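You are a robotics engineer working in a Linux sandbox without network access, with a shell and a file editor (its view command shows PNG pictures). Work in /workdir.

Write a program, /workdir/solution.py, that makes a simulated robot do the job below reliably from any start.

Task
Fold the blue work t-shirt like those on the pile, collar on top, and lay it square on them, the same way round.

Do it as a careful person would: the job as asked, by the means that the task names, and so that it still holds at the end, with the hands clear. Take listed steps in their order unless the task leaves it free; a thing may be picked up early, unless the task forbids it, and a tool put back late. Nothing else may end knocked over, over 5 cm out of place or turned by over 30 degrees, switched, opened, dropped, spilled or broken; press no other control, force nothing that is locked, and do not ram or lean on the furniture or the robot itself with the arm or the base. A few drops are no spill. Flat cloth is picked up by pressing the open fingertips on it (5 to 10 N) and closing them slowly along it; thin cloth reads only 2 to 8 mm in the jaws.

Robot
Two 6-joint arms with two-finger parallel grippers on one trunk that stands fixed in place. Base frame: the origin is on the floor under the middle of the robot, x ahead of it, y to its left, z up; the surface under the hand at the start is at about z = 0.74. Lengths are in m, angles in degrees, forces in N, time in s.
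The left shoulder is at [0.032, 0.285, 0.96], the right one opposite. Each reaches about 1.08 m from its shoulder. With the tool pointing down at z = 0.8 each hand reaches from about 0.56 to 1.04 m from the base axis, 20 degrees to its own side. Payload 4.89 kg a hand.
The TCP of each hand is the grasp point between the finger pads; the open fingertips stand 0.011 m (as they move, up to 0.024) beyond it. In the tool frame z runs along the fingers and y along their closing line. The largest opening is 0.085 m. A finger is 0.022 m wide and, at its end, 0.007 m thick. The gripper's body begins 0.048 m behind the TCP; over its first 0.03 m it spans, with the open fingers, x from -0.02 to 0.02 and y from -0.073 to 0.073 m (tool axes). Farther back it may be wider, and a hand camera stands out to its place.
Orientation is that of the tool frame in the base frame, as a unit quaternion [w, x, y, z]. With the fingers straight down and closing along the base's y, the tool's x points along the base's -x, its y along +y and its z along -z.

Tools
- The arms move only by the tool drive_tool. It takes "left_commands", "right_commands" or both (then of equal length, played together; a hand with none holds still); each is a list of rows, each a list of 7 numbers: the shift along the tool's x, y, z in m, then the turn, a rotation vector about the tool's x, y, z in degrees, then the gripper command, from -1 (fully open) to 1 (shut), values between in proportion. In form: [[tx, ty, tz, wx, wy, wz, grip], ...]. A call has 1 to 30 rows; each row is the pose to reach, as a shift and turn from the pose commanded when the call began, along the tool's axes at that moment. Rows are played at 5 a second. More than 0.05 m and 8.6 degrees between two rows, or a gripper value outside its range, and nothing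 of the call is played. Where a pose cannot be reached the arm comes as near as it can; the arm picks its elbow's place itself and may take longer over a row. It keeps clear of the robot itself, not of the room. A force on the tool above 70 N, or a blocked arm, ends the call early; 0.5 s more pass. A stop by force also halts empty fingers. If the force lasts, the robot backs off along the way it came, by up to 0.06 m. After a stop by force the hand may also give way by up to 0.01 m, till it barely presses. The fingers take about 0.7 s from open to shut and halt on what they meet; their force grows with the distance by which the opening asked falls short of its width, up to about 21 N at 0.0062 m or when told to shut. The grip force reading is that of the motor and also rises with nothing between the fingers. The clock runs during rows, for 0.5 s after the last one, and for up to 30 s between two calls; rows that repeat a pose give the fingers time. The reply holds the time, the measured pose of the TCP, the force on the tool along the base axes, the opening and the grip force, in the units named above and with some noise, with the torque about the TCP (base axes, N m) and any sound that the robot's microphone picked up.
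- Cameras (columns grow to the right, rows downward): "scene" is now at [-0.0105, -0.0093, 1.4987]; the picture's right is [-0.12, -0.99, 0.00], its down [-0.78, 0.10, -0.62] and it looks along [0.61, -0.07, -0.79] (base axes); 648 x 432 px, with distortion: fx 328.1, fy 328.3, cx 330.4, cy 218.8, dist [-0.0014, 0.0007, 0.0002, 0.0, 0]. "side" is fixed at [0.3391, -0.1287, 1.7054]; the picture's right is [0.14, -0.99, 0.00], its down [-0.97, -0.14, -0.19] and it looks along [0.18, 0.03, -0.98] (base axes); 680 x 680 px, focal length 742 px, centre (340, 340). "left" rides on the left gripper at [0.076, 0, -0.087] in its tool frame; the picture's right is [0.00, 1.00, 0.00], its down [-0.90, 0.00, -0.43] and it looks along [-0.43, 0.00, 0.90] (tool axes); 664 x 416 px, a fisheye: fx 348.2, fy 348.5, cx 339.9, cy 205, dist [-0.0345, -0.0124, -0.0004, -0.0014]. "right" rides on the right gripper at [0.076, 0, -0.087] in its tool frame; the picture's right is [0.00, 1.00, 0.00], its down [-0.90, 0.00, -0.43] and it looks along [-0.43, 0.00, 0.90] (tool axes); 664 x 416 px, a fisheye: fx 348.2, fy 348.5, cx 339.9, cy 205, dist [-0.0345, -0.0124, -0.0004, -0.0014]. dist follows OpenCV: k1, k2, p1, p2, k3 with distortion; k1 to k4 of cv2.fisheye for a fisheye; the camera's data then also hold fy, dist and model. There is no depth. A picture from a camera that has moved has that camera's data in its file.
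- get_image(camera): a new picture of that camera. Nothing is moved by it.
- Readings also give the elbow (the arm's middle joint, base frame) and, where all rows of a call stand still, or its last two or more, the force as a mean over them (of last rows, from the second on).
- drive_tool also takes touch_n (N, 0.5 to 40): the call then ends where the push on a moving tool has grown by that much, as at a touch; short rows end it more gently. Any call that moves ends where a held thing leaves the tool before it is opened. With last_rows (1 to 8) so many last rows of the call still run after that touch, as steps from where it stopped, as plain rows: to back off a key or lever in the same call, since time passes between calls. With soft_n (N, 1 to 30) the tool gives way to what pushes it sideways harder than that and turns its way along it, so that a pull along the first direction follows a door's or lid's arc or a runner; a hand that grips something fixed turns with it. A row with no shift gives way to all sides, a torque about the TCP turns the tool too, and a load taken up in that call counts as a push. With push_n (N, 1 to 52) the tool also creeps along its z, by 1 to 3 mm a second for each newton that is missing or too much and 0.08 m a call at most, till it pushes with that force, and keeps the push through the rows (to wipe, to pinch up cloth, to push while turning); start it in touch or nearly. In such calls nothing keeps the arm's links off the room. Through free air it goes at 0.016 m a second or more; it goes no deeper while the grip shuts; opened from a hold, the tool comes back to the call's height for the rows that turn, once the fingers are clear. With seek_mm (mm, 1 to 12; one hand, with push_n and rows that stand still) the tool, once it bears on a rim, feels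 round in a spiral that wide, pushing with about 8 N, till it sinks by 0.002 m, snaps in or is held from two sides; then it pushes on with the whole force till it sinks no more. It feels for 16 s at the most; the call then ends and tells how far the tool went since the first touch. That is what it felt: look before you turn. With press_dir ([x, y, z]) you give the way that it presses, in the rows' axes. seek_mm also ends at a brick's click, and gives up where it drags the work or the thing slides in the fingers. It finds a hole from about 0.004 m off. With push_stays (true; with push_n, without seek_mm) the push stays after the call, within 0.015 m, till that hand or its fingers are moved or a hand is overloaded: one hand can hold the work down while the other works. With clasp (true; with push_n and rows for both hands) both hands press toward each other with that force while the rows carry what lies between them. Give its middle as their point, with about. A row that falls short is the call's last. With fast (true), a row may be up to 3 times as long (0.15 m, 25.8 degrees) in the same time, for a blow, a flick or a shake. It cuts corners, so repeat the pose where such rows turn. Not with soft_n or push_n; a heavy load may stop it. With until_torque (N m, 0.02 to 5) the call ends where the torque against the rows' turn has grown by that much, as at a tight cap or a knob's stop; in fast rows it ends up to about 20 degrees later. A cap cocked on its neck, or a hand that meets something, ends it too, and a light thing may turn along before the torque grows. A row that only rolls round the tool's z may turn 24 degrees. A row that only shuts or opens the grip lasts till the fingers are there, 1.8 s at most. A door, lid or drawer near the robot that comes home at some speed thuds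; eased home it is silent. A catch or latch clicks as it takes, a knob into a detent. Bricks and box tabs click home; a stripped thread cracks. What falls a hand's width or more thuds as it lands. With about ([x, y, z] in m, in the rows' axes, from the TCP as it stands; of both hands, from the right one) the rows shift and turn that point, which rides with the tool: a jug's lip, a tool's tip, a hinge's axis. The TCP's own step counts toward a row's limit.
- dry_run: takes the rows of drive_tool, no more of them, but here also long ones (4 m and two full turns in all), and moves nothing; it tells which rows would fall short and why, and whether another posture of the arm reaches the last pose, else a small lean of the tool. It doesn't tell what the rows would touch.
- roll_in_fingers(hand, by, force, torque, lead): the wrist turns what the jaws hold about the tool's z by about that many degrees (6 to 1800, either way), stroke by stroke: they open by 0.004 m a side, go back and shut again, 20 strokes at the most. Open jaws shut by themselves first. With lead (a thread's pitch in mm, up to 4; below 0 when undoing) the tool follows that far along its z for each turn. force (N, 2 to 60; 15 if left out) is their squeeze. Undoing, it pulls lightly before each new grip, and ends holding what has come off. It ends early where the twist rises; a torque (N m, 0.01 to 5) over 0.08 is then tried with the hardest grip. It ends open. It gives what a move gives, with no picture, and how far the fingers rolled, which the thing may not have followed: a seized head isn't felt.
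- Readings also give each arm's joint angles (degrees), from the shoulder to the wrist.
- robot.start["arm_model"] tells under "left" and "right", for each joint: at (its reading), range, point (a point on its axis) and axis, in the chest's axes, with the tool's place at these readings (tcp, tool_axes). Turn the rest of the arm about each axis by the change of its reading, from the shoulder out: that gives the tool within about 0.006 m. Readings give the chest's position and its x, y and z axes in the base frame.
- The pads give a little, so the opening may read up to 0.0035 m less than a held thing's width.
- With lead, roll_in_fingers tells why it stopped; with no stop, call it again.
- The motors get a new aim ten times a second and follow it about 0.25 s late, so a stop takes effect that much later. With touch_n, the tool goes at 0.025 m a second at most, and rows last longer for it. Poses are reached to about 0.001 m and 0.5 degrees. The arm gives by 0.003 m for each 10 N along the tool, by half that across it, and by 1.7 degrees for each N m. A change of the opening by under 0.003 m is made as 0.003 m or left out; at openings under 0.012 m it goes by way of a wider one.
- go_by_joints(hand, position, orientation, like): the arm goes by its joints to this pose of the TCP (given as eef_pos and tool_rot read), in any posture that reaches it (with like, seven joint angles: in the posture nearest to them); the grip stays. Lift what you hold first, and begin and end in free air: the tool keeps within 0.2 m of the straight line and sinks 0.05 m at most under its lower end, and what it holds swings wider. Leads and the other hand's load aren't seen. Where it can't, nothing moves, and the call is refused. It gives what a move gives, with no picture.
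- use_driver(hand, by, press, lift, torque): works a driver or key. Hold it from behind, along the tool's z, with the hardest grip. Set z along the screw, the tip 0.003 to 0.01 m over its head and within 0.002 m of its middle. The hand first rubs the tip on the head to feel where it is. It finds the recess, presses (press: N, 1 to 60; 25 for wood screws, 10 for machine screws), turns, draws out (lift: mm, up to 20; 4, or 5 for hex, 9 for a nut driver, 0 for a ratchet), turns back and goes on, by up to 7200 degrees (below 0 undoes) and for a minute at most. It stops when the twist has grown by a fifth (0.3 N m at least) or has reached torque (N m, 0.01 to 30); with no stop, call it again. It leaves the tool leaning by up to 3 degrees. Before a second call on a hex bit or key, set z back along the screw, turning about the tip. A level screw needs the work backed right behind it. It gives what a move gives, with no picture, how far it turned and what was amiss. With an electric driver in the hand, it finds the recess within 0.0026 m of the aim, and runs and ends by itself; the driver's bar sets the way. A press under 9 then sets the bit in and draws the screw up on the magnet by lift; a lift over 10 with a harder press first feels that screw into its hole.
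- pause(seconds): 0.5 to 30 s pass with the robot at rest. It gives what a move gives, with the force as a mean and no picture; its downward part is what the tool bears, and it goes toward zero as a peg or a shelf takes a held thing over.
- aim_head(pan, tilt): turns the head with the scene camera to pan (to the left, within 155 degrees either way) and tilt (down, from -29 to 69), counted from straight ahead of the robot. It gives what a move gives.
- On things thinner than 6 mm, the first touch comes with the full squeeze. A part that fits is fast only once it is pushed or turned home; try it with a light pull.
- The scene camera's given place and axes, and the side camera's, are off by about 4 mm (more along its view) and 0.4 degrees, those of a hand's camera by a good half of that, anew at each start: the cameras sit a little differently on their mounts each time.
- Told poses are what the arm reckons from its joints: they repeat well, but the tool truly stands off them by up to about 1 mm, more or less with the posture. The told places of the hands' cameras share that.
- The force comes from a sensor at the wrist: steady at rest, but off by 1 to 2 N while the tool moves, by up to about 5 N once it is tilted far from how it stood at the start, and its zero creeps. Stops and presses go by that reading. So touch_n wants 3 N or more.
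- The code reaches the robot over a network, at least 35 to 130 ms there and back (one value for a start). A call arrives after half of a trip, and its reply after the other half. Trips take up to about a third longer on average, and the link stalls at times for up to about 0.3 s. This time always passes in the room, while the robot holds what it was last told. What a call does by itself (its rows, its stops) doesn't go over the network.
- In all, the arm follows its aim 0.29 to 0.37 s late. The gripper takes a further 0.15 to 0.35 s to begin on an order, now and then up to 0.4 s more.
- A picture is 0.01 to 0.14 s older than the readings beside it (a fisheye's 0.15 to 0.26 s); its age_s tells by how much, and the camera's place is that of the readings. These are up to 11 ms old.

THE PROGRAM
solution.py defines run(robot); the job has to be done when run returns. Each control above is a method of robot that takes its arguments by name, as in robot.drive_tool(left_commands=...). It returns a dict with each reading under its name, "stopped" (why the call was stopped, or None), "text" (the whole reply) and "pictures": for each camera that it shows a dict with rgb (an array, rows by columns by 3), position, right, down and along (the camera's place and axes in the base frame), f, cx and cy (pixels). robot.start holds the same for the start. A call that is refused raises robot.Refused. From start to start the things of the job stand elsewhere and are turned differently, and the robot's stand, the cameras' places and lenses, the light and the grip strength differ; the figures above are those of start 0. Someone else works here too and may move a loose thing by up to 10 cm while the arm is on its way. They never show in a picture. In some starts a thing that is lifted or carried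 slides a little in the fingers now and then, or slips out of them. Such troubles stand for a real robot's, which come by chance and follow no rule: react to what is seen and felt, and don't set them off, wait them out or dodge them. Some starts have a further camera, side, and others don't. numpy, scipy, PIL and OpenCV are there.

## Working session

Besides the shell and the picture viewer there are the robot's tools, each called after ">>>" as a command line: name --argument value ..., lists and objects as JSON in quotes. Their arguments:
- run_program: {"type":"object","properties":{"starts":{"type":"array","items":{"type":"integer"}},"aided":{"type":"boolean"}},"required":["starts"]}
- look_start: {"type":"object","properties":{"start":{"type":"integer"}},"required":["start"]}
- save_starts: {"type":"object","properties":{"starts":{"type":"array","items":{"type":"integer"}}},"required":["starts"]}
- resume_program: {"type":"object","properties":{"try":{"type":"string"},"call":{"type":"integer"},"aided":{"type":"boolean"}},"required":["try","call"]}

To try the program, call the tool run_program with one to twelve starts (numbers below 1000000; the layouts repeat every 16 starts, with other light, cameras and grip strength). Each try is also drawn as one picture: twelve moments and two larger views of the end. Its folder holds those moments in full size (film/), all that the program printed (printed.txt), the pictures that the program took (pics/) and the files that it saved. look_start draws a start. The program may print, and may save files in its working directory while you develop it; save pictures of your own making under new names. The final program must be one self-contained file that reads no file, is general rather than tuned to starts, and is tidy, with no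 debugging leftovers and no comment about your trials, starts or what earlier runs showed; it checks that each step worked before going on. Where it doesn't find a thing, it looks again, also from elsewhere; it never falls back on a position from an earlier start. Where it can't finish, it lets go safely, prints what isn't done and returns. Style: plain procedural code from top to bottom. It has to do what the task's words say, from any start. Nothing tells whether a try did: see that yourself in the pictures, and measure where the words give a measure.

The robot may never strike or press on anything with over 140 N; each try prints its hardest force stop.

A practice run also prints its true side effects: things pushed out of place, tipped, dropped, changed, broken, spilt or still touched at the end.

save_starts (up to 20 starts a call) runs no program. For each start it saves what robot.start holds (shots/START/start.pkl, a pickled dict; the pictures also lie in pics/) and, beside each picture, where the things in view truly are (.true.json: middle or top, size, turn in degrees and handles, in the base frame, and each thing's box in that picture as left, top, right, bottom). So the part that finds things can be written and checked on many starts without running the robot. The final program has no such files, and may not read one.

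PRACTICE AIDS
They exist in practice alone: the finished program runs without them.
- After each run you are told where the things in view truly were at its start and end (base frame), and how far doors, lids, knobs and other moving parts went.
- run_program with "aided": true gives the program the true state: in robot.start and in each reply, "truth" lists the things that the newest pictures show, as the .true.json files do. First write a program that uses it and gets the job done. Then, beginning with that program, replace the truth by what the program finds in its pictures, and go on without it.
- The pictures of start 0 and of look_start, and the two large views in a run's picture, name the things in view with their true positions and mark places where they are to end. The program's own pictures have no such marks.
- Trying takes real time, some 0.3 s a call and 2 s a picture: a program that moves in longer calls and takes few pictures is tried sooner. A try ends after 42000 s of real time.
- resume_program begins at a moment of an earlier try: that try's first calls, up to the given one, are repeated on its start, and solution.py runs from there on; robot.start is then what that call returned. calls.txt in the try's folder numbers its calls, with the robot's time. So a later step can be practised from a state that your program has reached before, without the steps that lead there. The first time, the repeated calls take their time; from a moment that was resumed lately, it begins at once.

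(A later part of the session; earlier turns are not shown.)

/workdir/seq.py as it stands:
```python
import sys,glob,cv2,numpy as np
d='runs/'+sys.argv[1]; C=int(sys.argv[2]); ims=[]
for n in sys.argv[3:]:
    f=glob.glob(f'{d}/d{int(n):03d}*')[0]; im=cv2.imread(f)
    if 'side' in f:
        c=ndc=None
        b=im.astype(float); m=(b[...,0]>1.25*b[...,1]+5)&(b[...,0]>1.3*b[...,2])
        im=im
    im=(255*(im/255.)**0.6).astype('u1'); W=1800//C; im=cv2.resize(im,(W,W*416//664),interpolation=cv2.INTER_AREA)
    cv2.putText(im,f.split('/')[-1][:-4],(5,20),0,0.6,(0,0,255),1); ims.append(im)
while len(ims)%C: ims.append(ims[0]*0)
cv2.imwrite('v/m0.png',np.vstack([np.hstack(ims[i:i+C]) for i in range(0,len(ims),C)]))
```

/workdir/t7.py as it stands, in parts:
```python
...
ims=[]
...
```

View /workdir/v/m0.png

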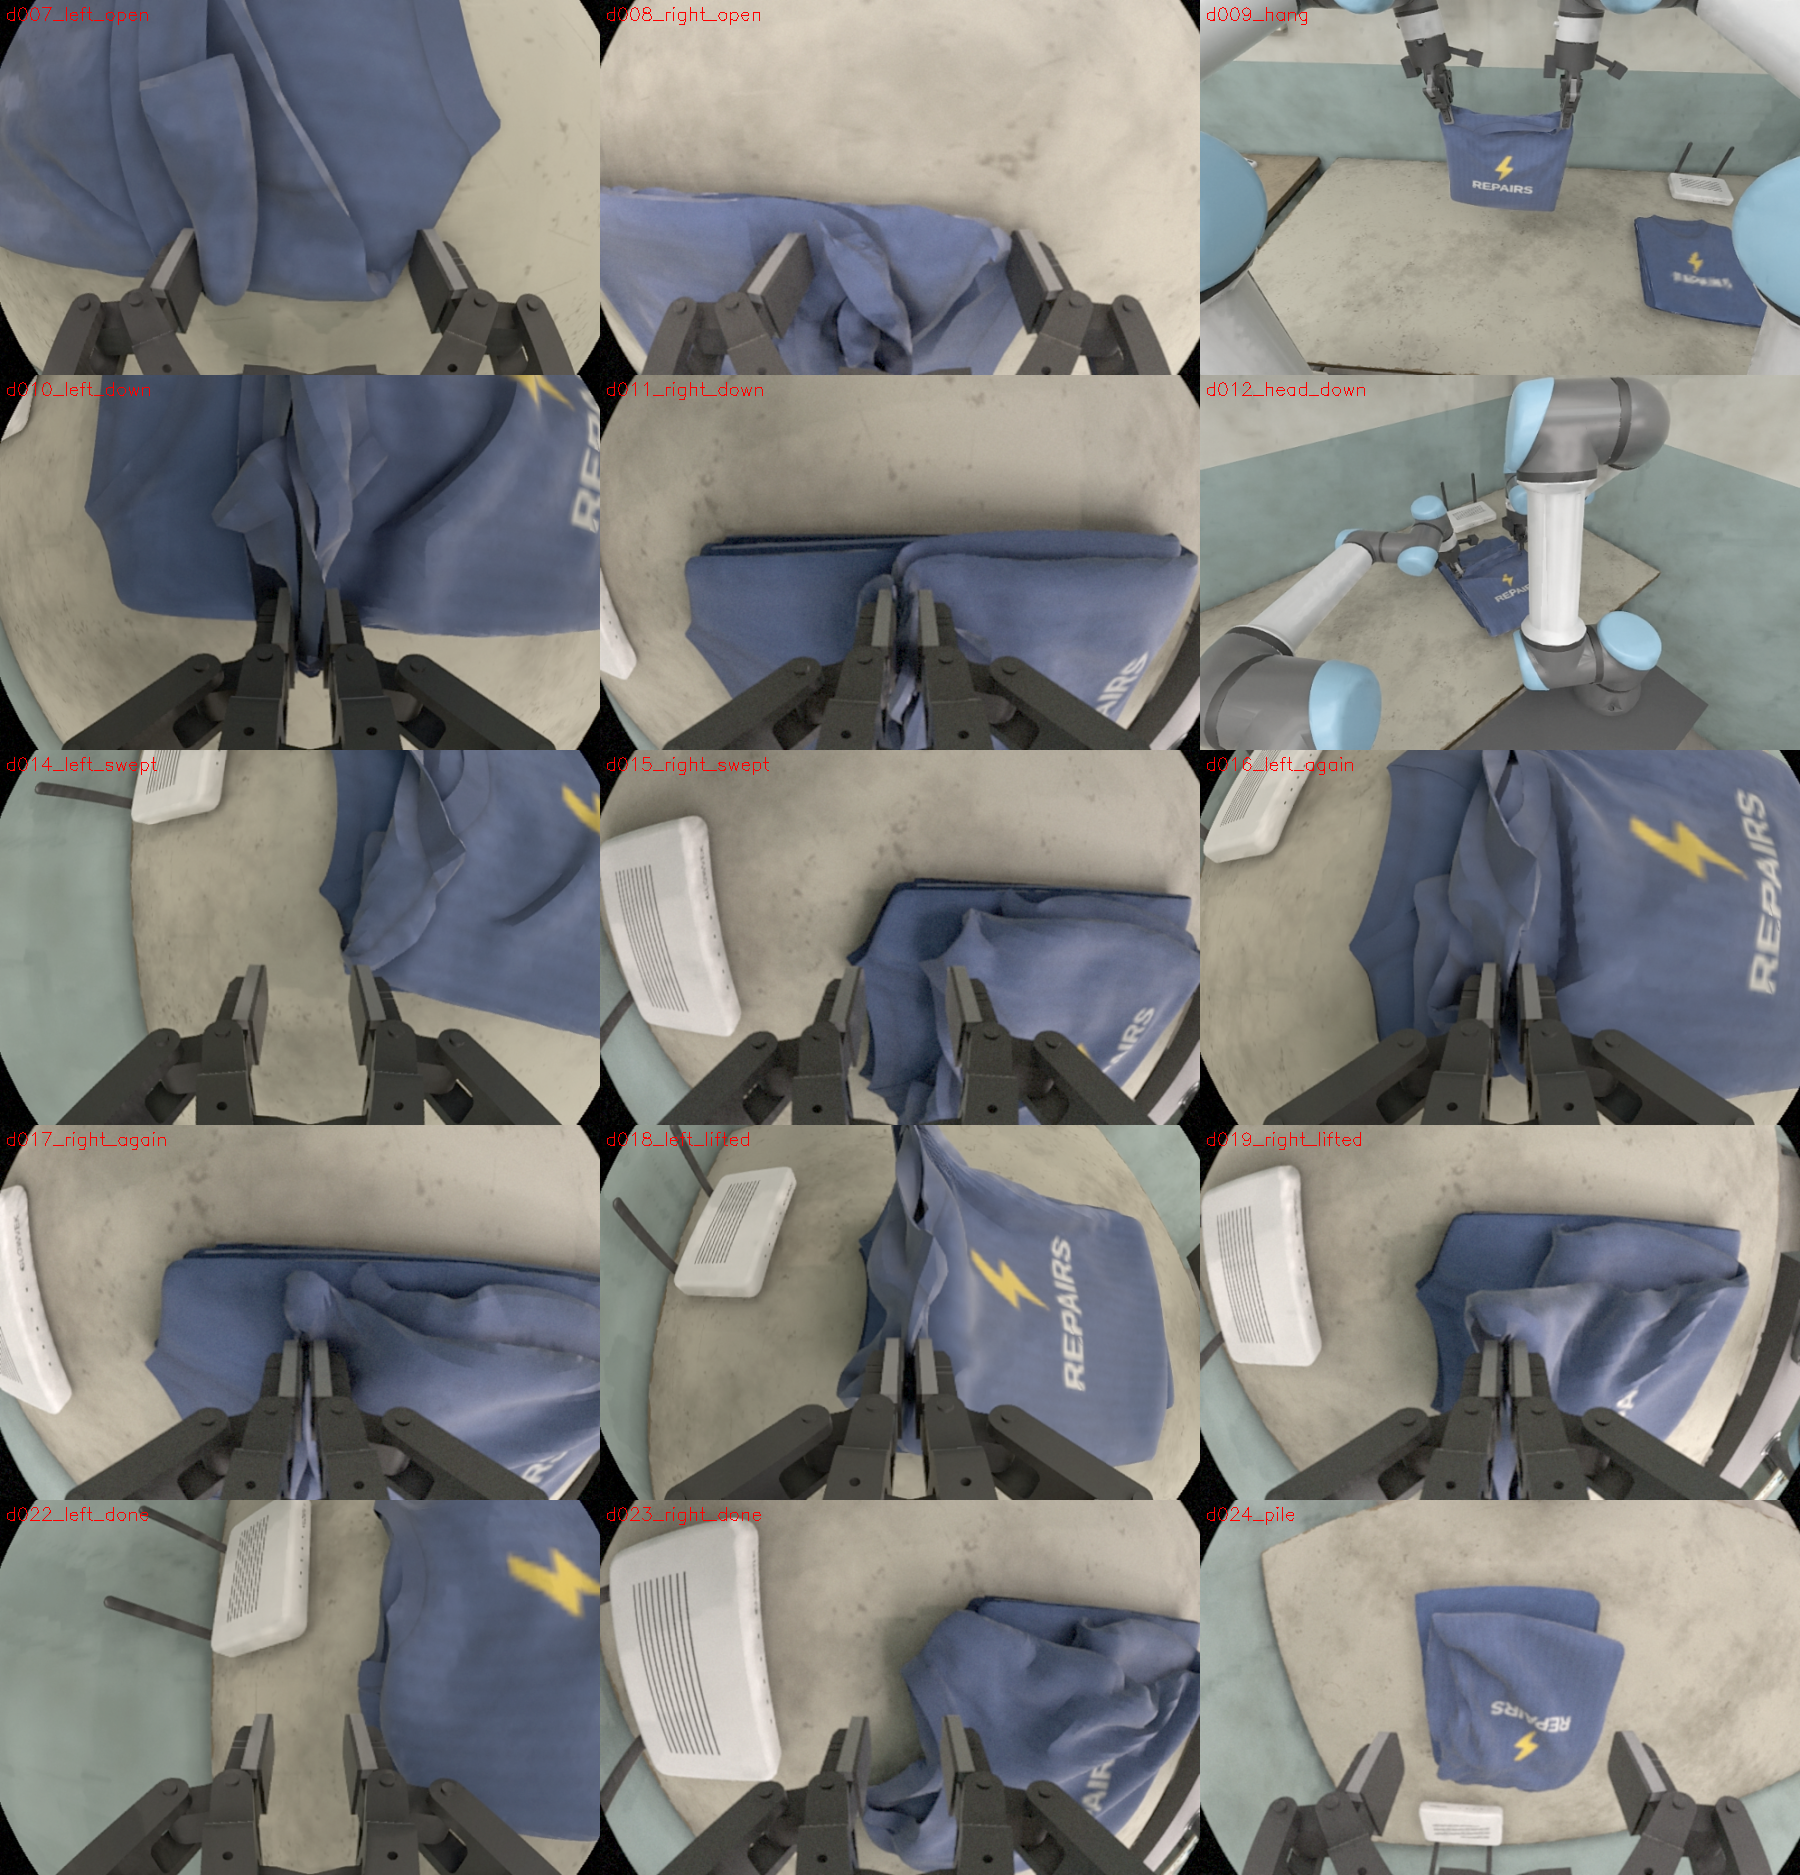

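```bash
cd /workdir && ls -la old old/* | head -70; ls runs | tr '\n' ' '; for f in old/*/fold.py; do echo "== $f"; grep -A1 "^def " $f | grep '"""' | cut -c1-170; done | awk '!s[$0]++'; ls *.md notes* 2>/dev/null
```

```text
-rw-r--r--  1 agent agent 14949 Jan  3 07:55 old/core.py
-rw-r--r--  1 agent agent 12643 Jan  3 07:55 old/fold.py
-rw-r--r--  1 agent agent 11437 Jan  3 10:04 old/fold_P.py
-rw-r--r--  1 agent agent  5403 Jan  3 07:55 old/grip.py
-rw-r--r--  1 agent agent  4689 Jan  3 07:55 old/shape.py
-rw-r--r--  1 agent agent 61680 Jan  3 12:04 old/solution_014.py
-rw-r--r--  1 agent agent 65175 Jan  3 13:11 old/solution_015.py
-rw-r--r--  1 agent agent 11038 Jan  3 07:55 old/spread.py
-rw-r--r--  1 agent agent 10566 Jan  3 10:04 old/spread_013.py
-rw-r--r--  1 agent agent  4306 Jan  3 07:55 old/survey.py

old:
total 264
drwxr-xr-x 11 agent agent  4096 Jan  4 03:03 .
drwxr-xr-x 10 agent agent  4096 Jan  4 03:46 ..
-rw-r--r--  1 agent agent 14949 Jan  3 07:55 core.py
drwxr-xr-x  2 agent agent  4096 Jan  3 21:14 dev014
drwxr-xr-x  2 agent agent  4096 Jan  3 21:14 dev015
drwxr-xr-x  2 agent agent  4096 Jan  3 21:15 dev019
drwxr-xr-x  2 agent agent  4096 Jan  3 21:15 dev020
drwxr-xr-x  2 agent agent  4096 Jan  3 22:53 dev021
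drwxr-xr-x  2 agent agent  4096 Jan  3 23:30 dev022
drwxr-xr-x  2 agent agent  4096 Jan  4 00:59 dev024
drwxr-xr-x  2 agent agent  4096 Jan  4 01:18 dev025
drwxr-xr-x  2 agent agent  4096 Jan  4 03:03 dev026
-rw-r--r--  1 agent agent 12643 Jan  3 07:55 fold.py
-rw-r--r--  1 agent agent 11437 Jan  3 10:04 fold_P.py
-rw-r--r--  1 agent agent  5403 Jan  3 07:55 grip.py
-rw-r--r--  1 agent agent  4689 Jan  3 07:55 shape.py
-rw-r--r--  1 agent agent 61680 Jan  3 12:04 solution_014.py
-rw-r--r--  1 agent agent 65175 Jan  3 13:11 solution_015.py
-rw-r--r--  1 agent agent 11038 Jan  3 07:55 spread.py
-rw-r--r--  1 agent agent 10566 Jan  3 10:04 spread_013.py
-rw-r--r--  1 agent agent  4306 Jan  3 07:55 survey.py

old/dev014:
total 144
drwxr-xr-x  2 agent agent  4096 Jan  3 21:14 .
drwxr-xr-x 11 agent agent  4096 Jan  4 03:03 ..
-rw-r--r--  1 agent agent 17482 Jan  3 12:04 core.py
-rw-r--r--  1 agent agent   331 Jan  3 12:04 e1.py
-rw-r--r--  1 agent agent   625 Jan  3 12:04 e2.py
-rw-r--r--  1 agent agent   708 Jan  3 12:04 e3.py
-rw-r--r--  1 agent agent  1572 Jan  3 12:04 e4.py
-rw-r--r--  1 agent agent  1937 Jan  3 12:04 e5.py
-rw-r--r--  1 agent agent  2953 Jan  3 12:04 e6.py
-rw-r--r--  1 agent agent  8366 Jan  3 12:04 e7.py
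-rw-r--r--  1 agent agent  1805 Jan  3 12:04 e8.py
-rw-r--r--  1 agent agent  1728 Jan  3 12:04 e9.py
-rw-r--r--  1 agent agent 15217 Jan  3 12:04 fold.py
-rw-r--r--  1 agent agent  6211 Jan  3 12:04 grip.py
-rw-r--r--  1 agent agent 13112 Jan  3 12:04 lib.py
-rw-r--r--  1 agent agent  5122 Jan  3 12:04 shape.py
-rw-r--r--  1 agent agent 13342 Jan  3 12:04 spread.py
-rw-r--r--  1 agent agent  4306 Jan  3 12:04 survey.py

old/dev015:
total 148
drwxr-xr-x  2 agent agent  4096 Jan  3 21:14 .
drwxr-xr-x 11 agent agent  4096 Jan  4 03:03 ..
-rw-r--r--  1 agent agent 17568 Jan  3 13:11 core.py
-rw-r--r--  1 agent agent   331 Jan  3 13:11 e1.py
-rw-r--r--  1 agent agent   625 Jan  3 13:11 e2.py
-rw-r--r--  1 agent agent   708 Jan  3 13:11 e3.py
-rw-r--r--  1 agent agent  1572 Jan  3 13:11 e4.py
-rw-r--r--  1 agent agent  1937 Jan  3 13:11 e5.py
-rw-r--r--  1 agent agent  2953 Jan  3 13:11 e6.py
-rw-r--r--  1 agent agent  8366 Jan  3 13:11 e7.py
-rw-r--r--  1 agent agent  1805 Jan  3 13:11 e8.py
-rw-r--r--  1 agent agent  1728 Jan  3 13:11 e9.py
002_start0 003_start0 004_start0 004_start13 004_start5 004_start9 005_start0 005_start11 005_start13 005_start5 005_start8 006_start12 007_start0 007_start11 007_start13 007_start15 007_start2 007_start5 007_start8 007_start9 008_start0 008_start1 008_start10 008_start14 008_start3 008_start4 008_start7 008_start8 009_start0 009_start14 009_start2 009_start9 010_start0 010_start14 010_start2 010_start9 011_start0 011_start1 011_start11 011_start13 011_start14 011_start15 011_start2 011_start3 011_start5 011_start6 011_start8 011_start9 012_start12 012_start14 012_start3 012_start4 013_start0 013_start1 013_start11 013_start13 013_start14 013_start2 013_start3 013_start5 013_start6 013_start7 013_start8 013_start9 014_start0 014_start1 014_start11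 014_start13 014_start14 014_start2 014_start3 014_start5 014_start6 014_start7 014_start8 014_start9 015_start0 016_start1 017_start0 017_start1 017_start11 017_start13 017_start14 017_start2 017_start3 017_start5 017_start6 017_start7 017_start8 017_start9 018_start9 019_start9 020_start9 021_start0 021_start13 021_start2 021_start5 022_start5 023_start5 024_start17 024_start19 024_start23 024_start25 024_start29 025_start5 026_start32 026_start33 026_start35 026_start36 026_start38 026_start39 026_start40 026_start42 026_start43 026_start44 026_start46 026_start47 027_start5 028_start5 029_start5 == old/dev014/fold.py
    """Middle, bearing (from the left hand to the right) and length of the line held, and the tools' yaws against it."""
    """Poses that hold a line of cloth of this span level at a height."""
    """Open the fingers and rise from the cloth."""
    """Draw the shirt nearer by its sleeve and hem corner and fold them over onto the back; returns the strip's fit."""
    """The fit and the length of the shirt with its sides folded in."""
    """Take the shoulders, draw the strip along as far as the reach asks for and lay the chest over the hem; returns the packet's fit."""
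    """The middle and bearing, the length and the width of the folded shirt on the bench."""
    """Targets on the packet's two long edges, so far from its fold."""
    """The pile's middle and the bearing of its collar end, from the right hand's camera above it."""
    """Push the pile sideways to the goal with both open fingertips against its foot."""
    """Poses that let the hanging packet down over the near edge of the pile and lay it on."""
    """The nearest place to the left at which both hands can lay the shirt on the pile without leaning far."""
    """Pinch the packet through all its layers at both long edges, lift it and lay it on the pile."""
== old/dev015/fold.py
    """Open the fingers, undoing the pinch, and rise from the cloth."""
    """Where the folded shirt is taken up: at its two long edges just above the hem, or at its fold."""
== old/dev019/fold.py
    """Where the fingertips are over the bench, and how the tools are turned."""
    """Open the fingers, each hand going its way so that the finger behind stays in place, sweep on and rise."""
    """The near (1) or far (-1) edge of a shirt that lies with its collar to the right."""
    """Which hand takes which shoulder, and how far the strip is drawn along first, so that both reach the fold's end well."""
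    """Take the shoulders, draw the strip along and lay the chest over the hem; returns the packet's fit."""
    """Poses that hold the packet's shoulders level about a middle, its collar end at this bearing; the turns are those for bearing 0."""
    """Pinch the packet through all its layers at both long edges, just below the hem inside, lift it and lay it on the pile."""
== old/dev020/fold.py
    """Which hand takes which corner of the hem, so that both reach the fold's end best."""
    """Take the hem, draw the strip along by it and lay the lower part over the sleeves; returns the packet's fit."""
    """The fit, the length and the width of the folded shirt that lies print down on the bench."""
    """Pinch shoulders and hem together, lift the packet and let it down on the pile with its other face up."""
== old/dev021/fold.py
    """Open the fingers so that those behind stay in place, sweep the cloth's end open along the way, sinking a little, and rise."""
    """The far (1) or near (-1) edge of the shirt."""
    """The way of the hands that hold the hem: on by the pull, then up and over toward the collar."""
    """Which hand takes which corner of the hem, so that both have room all the way and lean the least."""
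    """The outline of the pile and the cells of the print on top of it, across and along the pile from its middle."""
    """Check that nothing juts out over the pile and that the print lies where that of the shirt below did."""
== old/dev022/fold.py
    """The way of the hands that hold the hem: up, on by the pull, and over till they hover short of the shoulders."""
    """The middle between the points of the shoulders' edge that lie so far apart, as the hands above them see it."""
    """Lay the hem over the sleeves up to the shoulders and take those into the jaws as well; returns the length from there to the fold."""
    """Lift the packet, whose fold lies at this bearing from the hands, and let it down on the pile with its other face up."""
    """Press both fingertips of the right hand lightly on the top layer at this place on the pile and draw it along."""
    """Draw the top layer smooth till its print lies over that of the shirt below."""
== old/dev024/fold.py
    """Set the hem down short of the shoulders and open the fingers in front till they are past those; returns the jaws' places and turns."""
    """Places on the pile, across and along it from its middle, and what the picture shows there."""
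    """The places that the pile covers and those of the print on top of it."""
    """The place on the pile of the shirt's top, going by the seam round its collar."""
    """Draw the slack out of the top layer till the collar lies over that of the shirt below."""
== old/dev025/fold.py
    """Lay the hem over the sleeves, so far short of the shoulders that the shirt gets as long as those on the pile; returns its fit."""
    """Pinch the fold of the packet near both its ends."""
    """Stations that let the hanging packet down over the far edge of the pile and trail it to the near one."""
    """Lift the packet by its fold, which lies at this bearing from its collar, and let it down on the pile with its other face up."""
== old/dev026/fold.py
    """Set the hem down short of the shoulders, open the fingers in front as far as those and gather them into the jaws as well."""
    """Lay the hem over the sleeves up to the shoulders and take both; returns the packet's lengths below and above the jaws."""
    """Check that the packet hangs from the hands as a rectangle of the right size."""
    """Check that nothing juts out over the pile and that the collar and the print lie where those of the shirt below did."""
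```

```bash
cd /workdir && for d in $(ls runs | awk -F_ '!s[$1]++'); do echo "== $d: $(grep -o '^def [a-z_]*' runs/$d/solution.py | cut -c5- | grep -i 'fold\|drape\|pile\|flip\|lay_\|turn_\|stack\|packet' | tr '\n' ' ')"; done | cut -c1-260; head -30 sim/e5.py sim/e6.py | cut -c1-220
```

```text
== 002_start0: 
== 003_start0: 
== 004_start0: 
== 005_start0: 
== 006_start12: 
== 007_start0: 
== 008_start0: pile_side lay_out 
== 009_start0: piles 
== 010_start0: piles 
== 011_start0: pile_fit lay_out fold_sides measure_pile slide_pile drape_ways pile_in_reach lay_on_pile 
== 012_start12: 
== 013_start0: pile_fit on_pile lay_start lay_out fold_sides above_pile measure_pile slide_pile pile_in_reach lay_on_pile 
== 014_start0: pile_fit on_pile lay_start lay_end lay_side fold_near_side fold_chest inspect_packet above_pile measure_pile slide_pile pile_in_reach lay_on_pile 
== 015_start0: 
== 016_start1: 
== 017_start0: pile_fit on_pile lay_start lay_end lay_side fold_near_side fold_chest inspect_packet above_pile measure_pile slide_pile pile_in_reach lay_on_pile 
== 018_start9: pile_fit on_pile lay_start lay_end lay_side fold_near_side fold_chest inspect_packet above_pile measure_pile slide_pile pile_in_reach lay_on_pile 
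== 019_start9: pile_fit on_pile lay_start lay_end lay_side fold_near_side fold_chest inspect_packet above_pile measure_pile slide_pile pile_in_reach lay_on_pile 
== 020_start9: pile_fit on_pile lay_start lay_end lay_side fold_near_side fold_hem inspect_packet above_pile measure_pile slide_pile pile_in_reach lay_on_pile 
== 021_start0: pile_fit on_pile lay_start lay_end lay_side fold_near_side fold_hem inspect_packet above_pile measure_pile slide_pile pile_in_reach lay_on_pile inspect_stack fold_and_stack stack return_pile 
== 022_start5: pile_fit on_pile lay_start lay_end lay_side fold_near_side fold_hem above_pile measure_pile slide_pile pile_in_reach lay_on_pile inspect_stack fold_and_stack stack return_pile 
== 023_start5: pile_fit on_pile lay_start lay_end lay_side fold_near_side fold_hem above_pile measure_pile slide_pile pile_in_reach lay_on_pile inspect_stack fold_and_stack stack return_pile 
== 024_start17: pile_fit on_pile lay_start lay_end lay_side fold_near_side lay_hem fold_hem above_pile measure_pile slide_pile pile_in_reach lay_on_pile inspect_stack fold_and_stack stack return_pile 
== 025_start5: pile_fit on_pile lay_start lay_end lay_side fold_near_side fold_hem take_fold above_pile measure_pile slide_pile pile_in_reach lay_on_pile inspect_stack fold_and_stack stack return_pile 
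== 026_start32: pile_fit on_pile lay_start lay_end lay_side fold_near_side lay_hem fold_hem above_pile measure_pile slide_pile pile_in_reach inspect_packet lay_on_pile inspect_stack fold_and_stack stack return_pile 
== 027_start5: pile_fit on_pile lay_start lay_end lay_side fold_near_side lay_hem fold_hem above_pile measure_pile slide_pile pile_in_reach inspect_packet lay_on_pile inspect_stack fold_and_stack stack return_pile 
== 028_start5: pile_fit on_pile lay_start lay_end lay_side fold_near_side lay_hem fold_hem above_pile measure_pile slide_pile pile_in_reach inspect_packet lay_on_pile inspect_stack fold_and_stack stack return_pile 
== 029_start5: pile_fit on_pile lay_start lay_end lay_side fold_near_side lay_hem fold_hem above_pile measure_pile slide_pile pile_in_reach inspect_packet lay_on_pile inspect_stack fold_and_stack stack return_pile 
==> sim/e5.py <==
from ex import *
import sys
def ideal(r):
    c=r.c; a,d=c.U[:,0].copy(),c.U[:,1]; z=np.full(len(a),T+0.0013); h=0.14
    for s in (1,-1):
        m=s*a>h; z[m]+=0.003+0.003*(s<0)*np.clip((np.abs(c.U[m,0])-0.17)/0.04,0,1); a[m]=s*2*h-a[m]
    c.X[:,0]=0.64-d; c.X[:,1]=a; c.X[:,2]=z; c.V[:]=0; r.wait(1.5)
def chest(r,yaw=0,L=0.362):
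    r.take(P(0.105,0.034),P(-0.105,0.034),(yaw,yaw),0.036); sp=r.span()+0.004
    for d,z in ((0.06,0.025),(0.2,0.14),(L,0.29),(L+0.06,0.27)): r.line(P(0,d),T+z,sp)
    for d,z in ((L+0.2,0.13),(2*L-0.07,0.035),(2*L-0.045,0.015)): r.line(P(0,d),T+z,sp,speed=0.15)
    r.release(); r.wait(0.5)
def box(r):
    X=r.c.X; return X[:,0].min(),X[:,0].max(),*np.percentile(X[:,1],[1,99])
def alpha(r,up,yaw):
    x0,x1,y0,y1=box(r); xh=r.c.point((0,0.64))[0]; r.pile=np.array([x1-0.181,y0-0.143-0.12,180]); r.c.pile(r.pile)
    r.take([x1-0.018,y0+0.018],[xh+0.016,y0+0.018],(yaw,yaw)); sp=r.span()+0.005; x=(x1+xh)/2
    for y,z in ((y0+0.01,0.03),(y0-0.07,up),(r.pile[1]-0.04,up),(r.pile[1]-0.128,0.065),(r.pile[1]-0.128,0.05)): r.line(np.array([x,y]),T+z,sp,0,0.15)
    r.release()
def gamma(r,yaw):
    x0,x1,y0,y1=box(r); xh=r.c.point((0,0.64))[0]+0.016; r.pile=np.array([x1-0.181,-0.6,180]); r.c.pile(r.pile); L=x1-xh
    r.take([xh,y1-0.016],[xh,y0+0.016],(yaw,yaw)); sp=r.span()+0.008; near=r.pile[0]+0.181
    for x,y,z in ((xh+0.02,0,0.03),(xh+0.2,0,0.23),(xh+0.22,0,0.33),(near,-0.6,0.33)): r.line(np.array([x,y]),T+z,sp)
    r.wait(1); r.snap('hang','side',0.55)
    for x,z in ((near,L+0.005),(near-0.1,L-0.09),(near-L+0.04,0.05),(near-L,0.012)): r.line(np.array([x,-0.6]),0.779+z,sp,speed=0.15)
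    r.release()
def E(k):
    seed,mode=k; r=Ex(seed,False); ideal(r); r.snap('strip'); chest(r); r.snap('chest',size=0.55)
    if mode<2: alpha(r,0.13,90*mode)
    else: gamma(r,90*(mode-2))

==> sim/e6.py <==
from e5 import *
def hemfold(r,L=0.362,yaw=0):
    r.take(P(0.112,0.626),P(-0.112,0.626),(yaw,yaw),0.036); sp=r.span()+0.004; m=0.626-L
    for d,z in ((0.62,0.025),(L+m/2,m/2*0.9),(L,m*0.93),(L-m/2,m/2*0.9+0.01),(L-m+0.035,0.04),(L-m+0.005,0.016)): r.line(P(0,d),T+z,sp,speed=0.18)
    r.release(); r.wait(0.5)
def eps(r,flip,yaw,drag):
    x0,x1,y0,y1=box(r); L=x1-x0
    # chest fold: fold at x1, collar at x0; hem fold: fold at x0, collar at x1
    xf=x0+0.016 if flip else x1-0.016; s=1 if flip else -1; hang=L-0.016
    r.take([xf,y1-0.018],[xf,y0+0.018],(yaw,yaw)); sp=r.span()+0.008
    r.pile=np.array([0.45,-0.6,180]); r.c.pile(r.pile); far=0.45-0.186
    for x,y,z in ((xf+s*0.01,0,0.03),(xf+s*0.24,0,0.29),(xf+s*0.28,0,0.45),(far-drag,-0.6,0.45)): r.line(np.array([x,y]),T+z,sp)
    r.wait(1); r.snap('hang','front',0.55); r.snap('hang','side',0.55)
    for x,z in ((far-drag,hang+0.01),(far+0.1,hang-0.09-drag/2),(far+hang-0.04,0.06),(far+hang+0.005,0.012)): r.line(np.array([x,-0.6]),0.779+z,sp,speed=0.15)
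    r.release()
def E(k):
    seed,mode=k; r=Ex(seed,False); ideal(r); flip=mode%2
    (hemfold if flip else chest)(r); r.snap('fold',size=0.55)
    eps(r,flip,0,(0.0,0.05)[mode//2])
    r.done(); return r.film,f'{k} {score(r)}'
if __name__=='__main__':
    batch(E,[(s,m) for m in range(4) for s in range(4)],-8)
```

```bash
cd /workdir && for d in 017_start{0,1,11,13,14,2,3,5,6,7,8,9} 018_start9 019_start9 025_start5 014_start{0,1,11,13,14,2,3,5,6,7,8,9}; do echo "$d: $(ls runs/$d | grep '^d0' | grep -v '_tip\|_hem\|_collar\|_rough\|_front\|_flat' | tr '\n' ' ')"; done | cut -c1-420
```

```text
017_start0: d008_head_trouble.png d009_side_trouble.png 
017_start1: d007_head_trouble.png d008_side_trouble.png 
017_start11: d008_head_trouble.png d009_side_trouble.png 
017_start13: d008_head_trouble.png d009_side_trouble.png 
017_start14: d008_pulled.png d009_rolled.png d010_strip.png d011_chest.png d012_head_chest.png d013_side_chest.png d014_packet.png d015_head_over.png d016_side_over.png d017_left_over.png d018_right_over.png d019_head_down.png d020_side_down.png d021_onpile.png d022_head_end.png d023_side_end.png 
017_start2: d009_head_trouble.png d010_side_trouble.png 
017_start3: d008_pulled.png d009_rolled.png d010_strip.png d011_chest.png d012_head_chest.png d013_side_chest.png d014_packet.png d015_head_trouble.png d016_side_trouble.png 
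017_start5: d007_head_trouble.png d008_side_trouble.png 
017_start6: d008_head_trouble.png d009_side_trouble.png 
017_start7: d006_head_trouble.png d007_side_trouble.png 
017_start8: d006_head_trouble.png d007_side_trouble.png 
017_start9: d009_pulled.png d010_rolled.png d011_strip.png d012_chest.png d013_head_chest.png d014_side_chest.png d015_packet.png d016_head_over.png d017_side_over.png d018_left_over.png d019_right_over.png d020_head_down.png d021_side_down.png d022_onpile.png d023_head_trouble.png d024_side_trouble.png 
018_start9: d002_pulled.png d003_rolled.png d004_left_near.png d005_right_near.png d006_strip.png d007_chest.png d008_head_chest.png d009_side_chest.png d010_left_chest.png d011_right_chest.png d012_packet.png d013_head_trouble.png d014_side_trouble.png 
019_start9: d002_pulled.png d003_rolled.png d004_left_near.png d005_right_near.png d006_strip.png d007_left_chest.png d008_right_chest.png d009_packet.png d010_left_pinched.png d011_right_pinched.png d012_head_over.png d013_side_over.png d014_left_over.png d015_right_over.png d016_head_down.png d017_side_down.png d018_left_down.png d019_right_down.png d020_onpile.png d021_head_end.png d022_side_end.png 
025_start5: d001_strip.png d002_pile.png d003_left_look.png d004_right_look.png d007_left_fold.png d008_right_fold.png d009_head_lifted.png d010_side_lifted.png d011_head_over.png d012_side_over.png d013_head_half.png d014_side_half.png d015_left_down.png d016_right_down.png d018_pile.png d019_head_end.png d020_side_end.png 
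014_start0: d004_nocollar.png d010_head_trouble.png d011_side_trouble.png 
014_start1: d002_blunt.png d005_nocollar.png d006_head_trouble.png d007_side_trouble.png 
014_start11: d001_blunt.png d006_blunt.png d009_head_trouble.png d010_side_trouble.png 
014_start13: d004_blunt.png d009_blunt.png d010_head_trouble.png d011_side_trouble.png 
014_start14: d004_blunt.png d009_head_trouble.png d010_side_trouble.png 
014_start2: d001_blunt.png d004_blunt.png d005_blunt.png d009_pulled.png d010_head_near.png d011_side_near.png d012_strip.png d013_head_trouble.png d014_side_trouble.png 
014_start3: d002_blunt.png d005_nocollar.png d009_head_trouble.png d010_side_trouble.png 
014_start5: d004_nocollar.png d010_head_trouble.png d011_side_trouble.png 
014_start6: d002_blunt.png d005_nocollar.png d008_blunt.png d009_head_trouble.png d010_side_trouble.png 
014_start7: d002_blunt.png d008_pulled.png d009_head_near.png d010_side_near.png d011_strip.png d012_head_trouble.png d013_side_trouble.png 
014_start8: d004_blunt.png d008_blunt.png d011_head_trouble.png d012_side_trouble.png 
014_start9: d004_blunt.png d007_nocollar.png d008_blunt.png d010_head_trouble.png d011_side_trouble.png 
```

```bash
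cd /workdir && cat > zoom.py <<'E'
import sys,glob,cv2,numpy as np
from scipy import ndimage
C=int(sys.argv[1]); W=1800//C; ims=[]
for spec in sys.argv[2:]:
    r,k,ns=spec.split(':')
    for n in ns.split(','):
      for f in sorted(glob.glob(f'runs/{r}_start{k}/d{int(n):03d}*' if n.isdigit() else f'runs/{r}_start{k}/d*{n}.png'))[-1:]:
        im=cv2.imread(f); t=np.log(cv2.GaussianBlur(im[...,::-1].astype('f4'),(0,0),1)+4); b,g=t[...,2]-t[...,1],t[...,1]-t[...,0]
        m=ndimage.binary_opening((b-0.6*g>0.08)&(b>0.11),iterations=2); l,c=ndimage.label(m)
        if c:
            ys,xs=np.nonzero(l==np.bincount(l.ravel())[1:].argmax()+1); s=max(np.ptp(xs),np.ptp(ys))*1.25; cx,cy=(xs.min()+xs.max())/2,(ys.min()+ys.max())/2
        else: s,cx,cy=400,300,200
        im=cv2.warpAffine(im,np.array([[W/s,0,W/2-cx*W/s],[0,W/s,W/2-cy*W/s]]),(W,W),flags=cv2.INTER_CUBIC)
        im=(255*(im/255.)**0.6).astype('u1'); cv2.putText(im,f'{r} {k} '+f.split('/')[-1][:-4],(5,18),0,0.55,(0,0,255),1); ims.append(im)
while len(ims)%C: ims.append(ims[0]*0)
cv2.imwrite('v/m0.png',np.vstack([np.hstack(ims[i:i+C]) for i in range(0,len(ims),C)]))
E
python3 zoom.py 5 017:14:10,14,21 017:3:14 017:9:15,22 018:9:12 019:9:6,9,12,20 025:5:9,11,13,18
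```

```text
(no output)
```

View /workdir/v/m0.png

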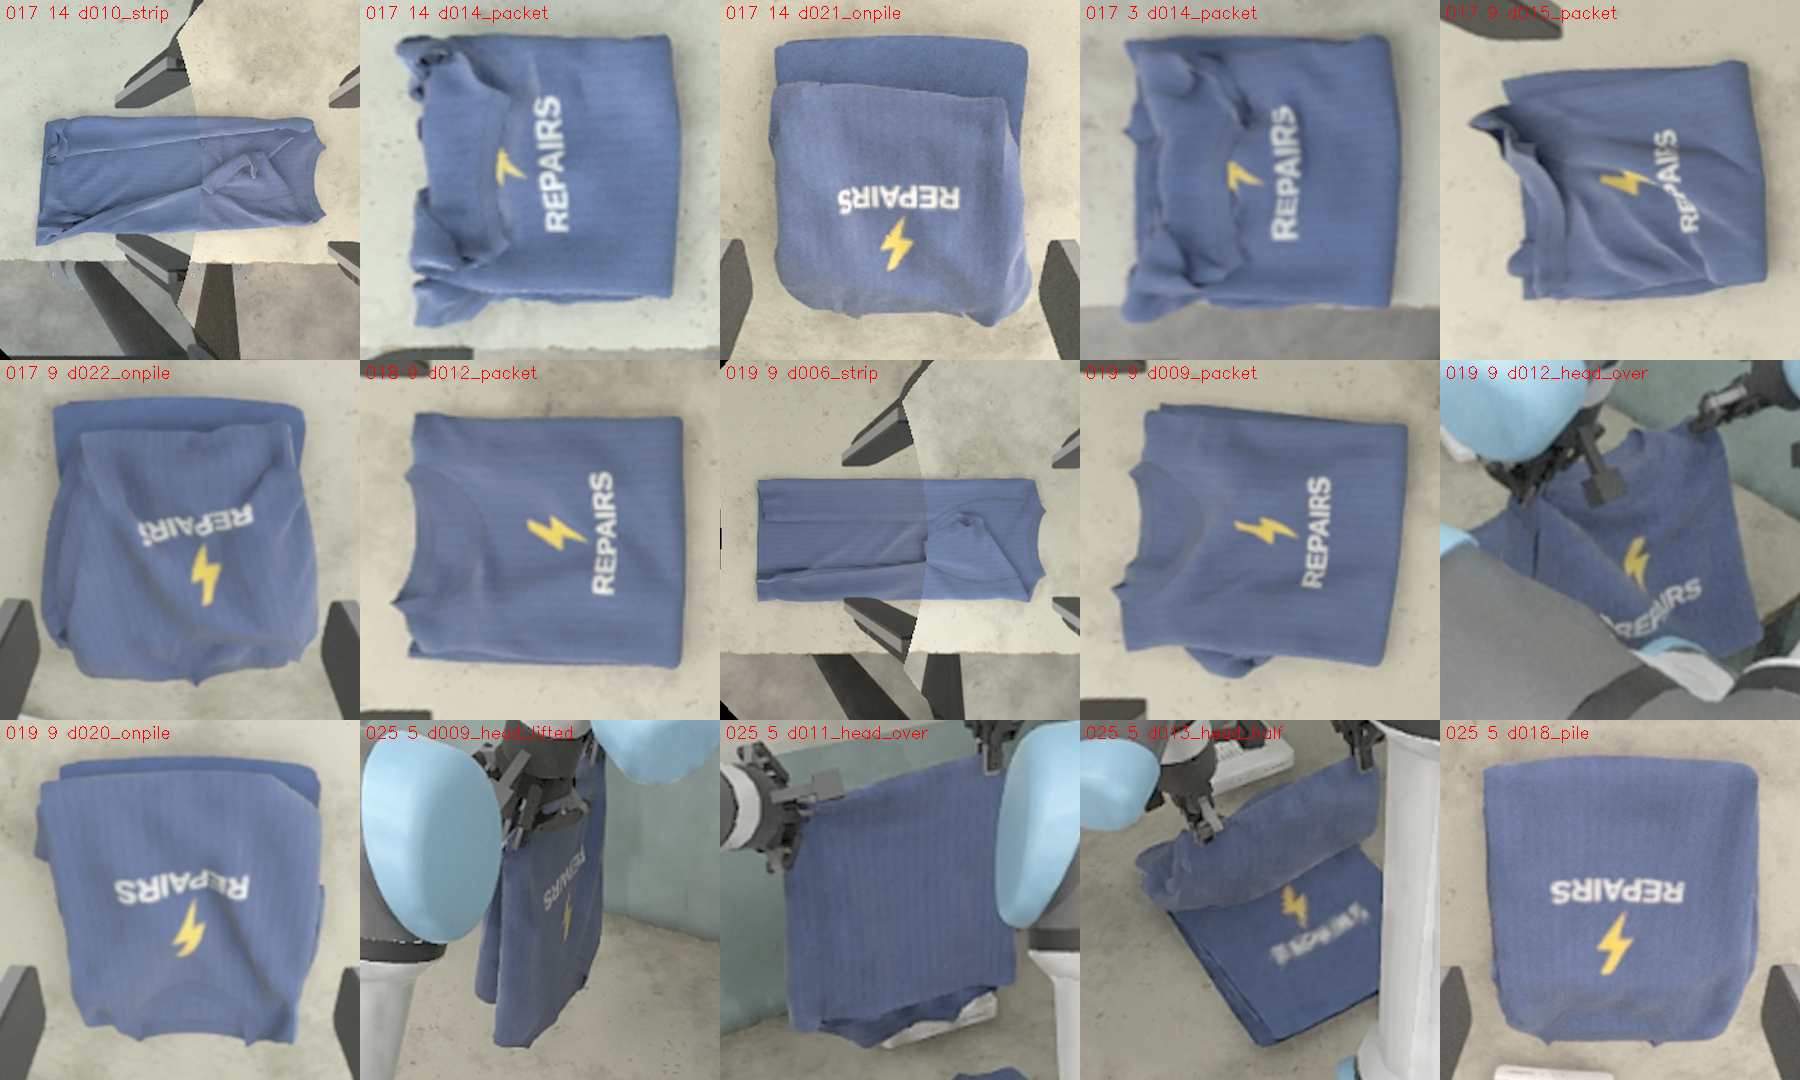

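```bash
cd /workdir && sed -n '/^def hem_stations/,/^def find_shoulders/p;/^def fold_hem/,/^def watch_hands/p;/^def draping/,/^def on_top/p' runs/025_start5/solution.py | cut -c1-220; grep -v "pic \|truth right" runs/025_start5/log.txt | sed -n '/hem pull/,$p' | cut -c1-200 | uniq -f 2; grep -n "S.update(lays" -A6 runs/025_start5/solution.py | cut -c1-250
```

```text
def hem_stations(fit, length, pull, starts):
    """The way of the hands that hold the hem: up, on by the pull, and over till they hover short of the shoulders."""
    way, start = -heading(fit[2]), (starts["left"] + starts["right"]) / 2
    part = length / 2 - 0.06
    path = [(0.0, 0.03)] + [(0.08 - on, 0.2) for on in np.linspace(min(pull, 0.08), pull, int(pull / 0.1) + 1)]
    path += [(part * (1 + along) - pull, up * part) for along, up in ((-0.3, 0.88), (0.2, 0.85), (0.5, 0.58), (0.7, 0.3))]
    return [({h: at(starts[h] + unit(starts[h] - start) * S["pull"] / 2 + way * along, TABLE + up) for h in HANDS},
             {h: down(fit[2] + 90) for h in HANDS}, way) for along, up in path]


def find_shoulders(guess, span):
def fold_hem(fit, length, sides):
    """Lay the hem over the sleeves, so far short of the shoulders that the shirt gets as long as those on the pile; returns its fit."""
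    way = -heading(fit[2])
    ways, yaws = {h: way for h in HANDS}, {h: fit[2] + 90 for h in HANDS}
    pull = max(fit[1] - max(left_end(S["pile"]) + 0.45, 0.45), 0.0)
    targets = {h: (placed([side - OUT[h] * S["hem side"], length], fit), way, 0) for h, side in zip(HANDS, sides)}
    if not any(take_hold(targets, leeway, S["hem width"], S["hem inset"], ways, 0.0, yaws) for leeway in (0, 30)):
        raise Trouble("the hem could not be taken")
    starts = in_hand()[0]
    span, held = np.linalg.norm(starts["left"] - starts["right"]), S["hem inset"] + S["hem width"] / 2
    note("hem pull", pull, *[f"{h} {pose(h)[1][:, 2].round(2)} {yaw_of(pose(h)[1]):.0f}" for h in HANDS])  #dbg
    carry(hem_stations(fit, length, pull, starts), 0.04)
    top = find_shoulders(np.array([*(fit[:2] - way * pull), fit[2]]), span) + way * top_edge(span / 2)
    fit = np.array([*top, fit[2]])
    carry([({h: at(placed([OUT[h] * (span + S["pull"]) / 2, S["short"] + held + back], fit), TABLE + up) for h in HANDS},
            {h: down(yaws[h]) for h in HANDS}, way, S["hem tip"]) for back, up in ((0.015, 0.05), (0.0, 0.022))], 0.025)
    set_free(way, 0.03, held + 0.015, 0.004)
    watch_hands("hem")  #dbg
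    return fit


def take_fold(fit):
    """Pinch the fold of the packet near both its ends."""
    way = -heading(fit[2])
    targets = {h: (placed([OUT[h] * (S["width"] / 2 - S["fold side"]), FOLDED_LENGTH], fit), way, 0) for h in HANDS}
    if not take_hold(targets, 0, S["fold width"], S["fold inset"], {h: way for h in HANDS}, 0.002, {h: fit[2] + 90 for h in HANDS}):
        raise Trouble("the fold could not be taken")
    watch_hands("fold")  #dbg


def watch_hands(name):  #dbg
def draping(pile, span, turns):
    """Stations that let the hanging packet down over the far edge of the pile and trail it to the near one."""
    path = [(0.2, 0.4), (0.2, 0.33), (0.14, 0.27), (0.0, 0.16), (-0.1, 0.07), (S["jaws"], S["last up"])]
    return [hanging_at(placed([0, along], pile), PILE_TOP + up, pile[2], span + S["pull"], turns, PILE_TOP) for along, up in path]


def pile_in_reach(pile):
    """The nearest place to the left at which both hands can lay the shirt on the pile without leaning far."""
    turns = {h: down(90) for h in HANDS}
    start = carrying(*hanging_at(np.array([0.55, -0.2]), TABLE + 0.3, -20, 0.23, turns))
    for shift in [0.0, *np.arange(0.04, 0.7, 0.03)]:
        for turn in sorted({0.0, *np.clip(np.array([5, 14, 22]) - pile[2], 0, 120 * shift)}):
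            trial = pile + [-0.12 * shift * (pile[2] > 0), max(shift - 0.02, 0), turn]
            end = carrying(*hanging_at(placed([0, COLLAR_END], trial), PILE_TOP + 0.01, trial[2], 0.24, turns, PILE_TOP), start)
            if end and end["left"][1][2, 2] < -np.cos(np.radians(S["lean"])) and route(start, draping(trial + [0, 0, 3 * (shift > 0)], 0.225, turns)):
                return pile + [0, shift, turn]
    raise Trouble("the pile is out of reach")


def lay_on_pile(angle):
    """Lift the packet by its fold, which lies at this bearing from its collar, and let it down on the pile with its other face up."""
    way, hang = -heading(angle), 0.34
    starts, turns = in_hand()
    start, span = (starts["left"] + starts["right"]) / 2, np.linalg.norm(starts["left"] - starts["right"])
    turns = {h: down(90) for h in HANDS}
    ways = draping(S["pile"], span, turns)
    goal, turn = np.mean(list(ways[0][0].values()), 0)[:2], wrap(S["pile"][2] - angle)
    note("last grip", start, span, hang)  #dbg
    rise = [hanging_at(start + way * d * hang, TABLE + up, angle, span + S["pull"], turns) for d, up in ((0.0, 0.03), (0.25, 0.65 * hang), (0.5, hang + 0.1))]
    start = start + way * 0.5 * hang
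    carry(rise, 0.04, 2)
    watch("lifted", at(start, 0.95))  #dbg
    carry([hanging_at(start + (goal - start) * s, TABLE + hang + 0.1, angle + turn * s, span + S["pull"], turns) for s in np.arange(1, 7) / 7] + ways[:1], 0.04, 3)
    watch("over", at(goal, 0.95))  #dbg
    S["stacked"] = True
    carry(ways[1:4], 0.025)
    watch("half", at(S["pile"], 0.8))  #dbg
    carry(ways[4:], 0.025)
    watch_hands("down")  #dbg
    set_free(-heading(S["pile"][2]), 0.035, S["last sweep"], S["last sink"], PILE_TOP)


def on_top(pic, across, along, z):
hem pull 0.004 left [ 0.18 -0.   -0.98] -1 right [ 0.35 -0.01 -0.94] -0
t=178.3 n=21 real=63 | l [0.744 0.291 0.842] F[-0.6, -0.3, 0.6] w=0.0064 | r [0.512 0.282 0.842] F[1.0, 0.0, 0.7] w=0.006
   truth left [[0.69, 0.269, 0.837], [0.575, 0.273, 0.825], [0.697, 0.298, 0.767], [0.576, 0.323, 0.745]] [0.619, 0.44, 0.742] 0.3 0.844
shoulders [0.748, 0.438] [0.519, 0.434] guess [0.632, 0.431]
t=180.3 n=5 real=23 | l [0.749 0.349 0.785] F[-0.8, -0.5, 0.7] w=0.0064 | r [0.518 0.343 0.787] F[0.5, -0.5, 1.5] w=0.006
sweep 0.057 left [-0.   -0.34 -0.94] [-0.   -0.34 -0.94] right [-0. -0. -1.] [ 0.17  0.17 -0.97]
t=183.4 n=12 real=32 | l [0.749 0.422 0.839] F[-0.2, 0.6, -0.2] w=0.0304 | r [0.514 0.411 0.839] F[1.2, -0.4, 0.1] w=0.0299
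   truth left [[0.685, 0.4, 0.763], [0.584, 0.397, 0.753], [0.701, 0.317, 0.754], [0.577, 0.335, 0.745]] [0.619, 0.451, 0.742] 0.29 0.782
t=185.8 n=7 real=1 | l [0.748 0.081 0.883] F[-1.4, 0.8, -0.2] w=0.0504 | r [0.521 0.083 0.882] F[0.5, -0.3, -0.1] w=0.0499
   truth left [[0.685, 0.4, 0.763], [0.584, 0.397, 0.753], [0.701, 0.317, 0.754], [0.577, 0.335, 0.745]] [0.619, 0.451, 0.742] 0.29 0.782
target left [0.741, 0.082] [0.005, 1.0] 0 -> [0.741, 0.107] [0.005, 1.0]
target right [0.521, 0.083] [0.005, 1.0] 0 -> [0.521, 0.105] [0.005, 1.0]
t=187.7 n=5 real=14 | l [0.749 0.119 0.769] F[-2.7, 0.6, 8.6] w=0.0508 | r [0.522 0.119 0.767] F[-1.1, 1.9, 11.5] w=0.0515
t=190.0 n=5 real=41 | l [0.75  0.141 0.772] F[-1.9, -4.2, 14.7] w=0.0071 | r [0.524 0.14  0.771] F[2.4, -5.9, 23.0] w=0.008
   truth left [[0.687, 0.396, 0.762], [0.583, 0.393, 0.752], [0.702, 0.314, 0.754], [0.577, 0.332, 0.745]] [0.619, 0.449, 0.742] 0.27 0.778
last grip [0.633, 0.14] 0.218 0.34
t=194.3 n=16 real=57 | l [0.748 0.308 1.196] F[-0.8, 0.0, -0.6] w=0.0069 | r [0.52  0.305 1.19 ] F[2.3, -0.2, -0.1] w=0.0071
   truth scene [[0.766, 0.339, 0.901], [0.572, 0.325, 0.889], [0.691, 0.316, 0.944], [0.611, 0.296, 0.915]] [0.621, 0.294, 0.819] 0.07 1.194
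t=202.8 n=30 real=88 | l [ 0.734 -0.371  1.187] F[1.0, 1.1, -2.9] w=0.0064 | r [ 0.728 -0.613  1.205] F[0.2, 1.5, -1.0] w=0.0069
t=203.9 n=2 real=15 | l [ 0.736 -0.371  1.189] F[1.0, 0.5, -2.9] w=0.0064 | r [ 0.729 -0.613  1.205] F[0.3, 1.5, -0.1] w=0.0069
   truth scene [[0.744, -0.39, 0.898], [0.723, -0.587, 0.895], [0.749, -0.513, 0.925], [0.753, -0.478, 0.912]] [0.756, -0.518, 0.832] 0.07 1.204
t=209.8 n=15 real=60 | l [ 0.548 -0.365  0.963] F[0.9, -0.5, -0.2] w=0.006 | r [ 0.534 -0.596  0.965] F[0.4, 1.2, 0.1] w=0.0069
   truth scene [[0.698, -0.391, 0.781], [0.67, -0.591, 0.784], [0.689, -0.519, 0.783], [0.707, -0.474, 0.781]] [0.745, -0.53, 0.743] 0.21 0.964
t=213.7 n=9 real=46 | l [ 0.406 -0.356  0.827] F[0.5, -1.3, 1.4] w=0.006 | r [ 0.385 -0.581  0.826] F[1.5, 1.5, 0.8] w=0.0071
   truth left [[0.658, -0.369, 0.781], [0.626, -0.587, 0.788], [0.633, -0.516, 0.801], [0.653, -0.473, 0.79]] [0.725, -0.525, 0.777] 0.31 0.825
sweep 0.045 left [-0.17  0.02 -0.98] [-0.17  0.02 -0.98] right [-0.17  0.02 -0.98] [-0.17  0.02 -0.98]
t=216.6 n=10 real=32 | l [ 0.344 -0.35   0.878] F[-0.5, 0.9, 0.0] w=0.0352 | r [ 0.323 -0.574  0.878] F[-0.4, 0.3, 0.6] w=0.0352
t=221.0 n=14 real=2 | l [0.418 0.62  1.051] F[0.1, 0.1, 0.2] w=0.0453 | r [ 0.323 -0.574  0.877] F[0.1, -0.5, 0.3] w=0.0352
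t=223.7 n=10 real=1 | l [0.418 0.62  1.051] F[-0.4, -0.1, 0.7] w=0.0453 | r [ 0.641 -0.491  0.94 ] F[0.2, -0.7, -0.3] w=0.0851
collar [-0.016, 0.206] 0.5491369
t=225.9 n=7 real=1 | l [0.419 0.62  1.051] F[0.0, 0.3, 0.7] w=0.0453 | r [ 0.371 -0.465  1.139] F[0.4, -0.6, -0.5] w=0.0851
stack [-0.154, -0.194] [0.164, 0.174] print 997 1054 [-0.006, -0.044] [-0.002, -0.078]
TROUBLE the shirt does not lie square on the pile
t=227.3 n=3 real=1 | l [0.42 0.62 1.05] F[0.0, 0.1, 0.3] w=0.0453 | r [ 0.42  -0.4    1.051] F[0.6, -0.2, 0.0] w=0.0453
   truth scene [[0.657, -0.369, 0.781], [0.627, -0.587, 0.787], [0.633, -0.515, 0.799], [0.653, -0.472, 0.788]] [0.725, -0.523, 0.778] 0.33 0.823
1401:    S.update(lays=0, until=330, first="right", taut=4.0, drag=0.14, drop=0.1, width=0.276, length=0.37, pull=0.008, lean=45, deep=0.066, over=0.008, jaws=-0.15, short=0.07, press=3.0, neck=0.025)  #dbg
1402-    S.update({"near width": 0.03, "near inset": 0.02, "near arc": 0.6, "near tip": 30, "near sweep": 0.04,  #dbg
1403-              "hem side": 0.028, "fold side": 0.028, "fold width": 0.05, "fold inset": 0.012, "hem width": 0.042, "hem inset": 0.021, "hem tip": 20, "hem sweep": 0.04,  #dbg
1404-              "last width": 0.084, "last side": 0.116, "last raised": 0.003, "last tip": 10, "last up": 0.022, "last sweep": 0.045, "last sink": 0.0, "last short": 0.004,  #dbg
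1405-              "far tol": 0.025, "strip tol": 0.025, "packet tol": 0.03, "jut tol": 0.03,  #dbg
1406-              "last yaw": {"left": 90, "right": 90}})  #dbg
1407-
```

```bash
cd /workdir && python3 seq.py 025_start5 3 7 8 9 11 13 15 16 18 19; ls runs/025_start5/film
```

```text
00_159s.png
01_168s.png
02_178s.png
03_178s.png
04_188s.png
05_196s.png
06_206s.png
07_211s.png
08_224s.png
09_224s.png
10_227s.png
11_227s.png
```

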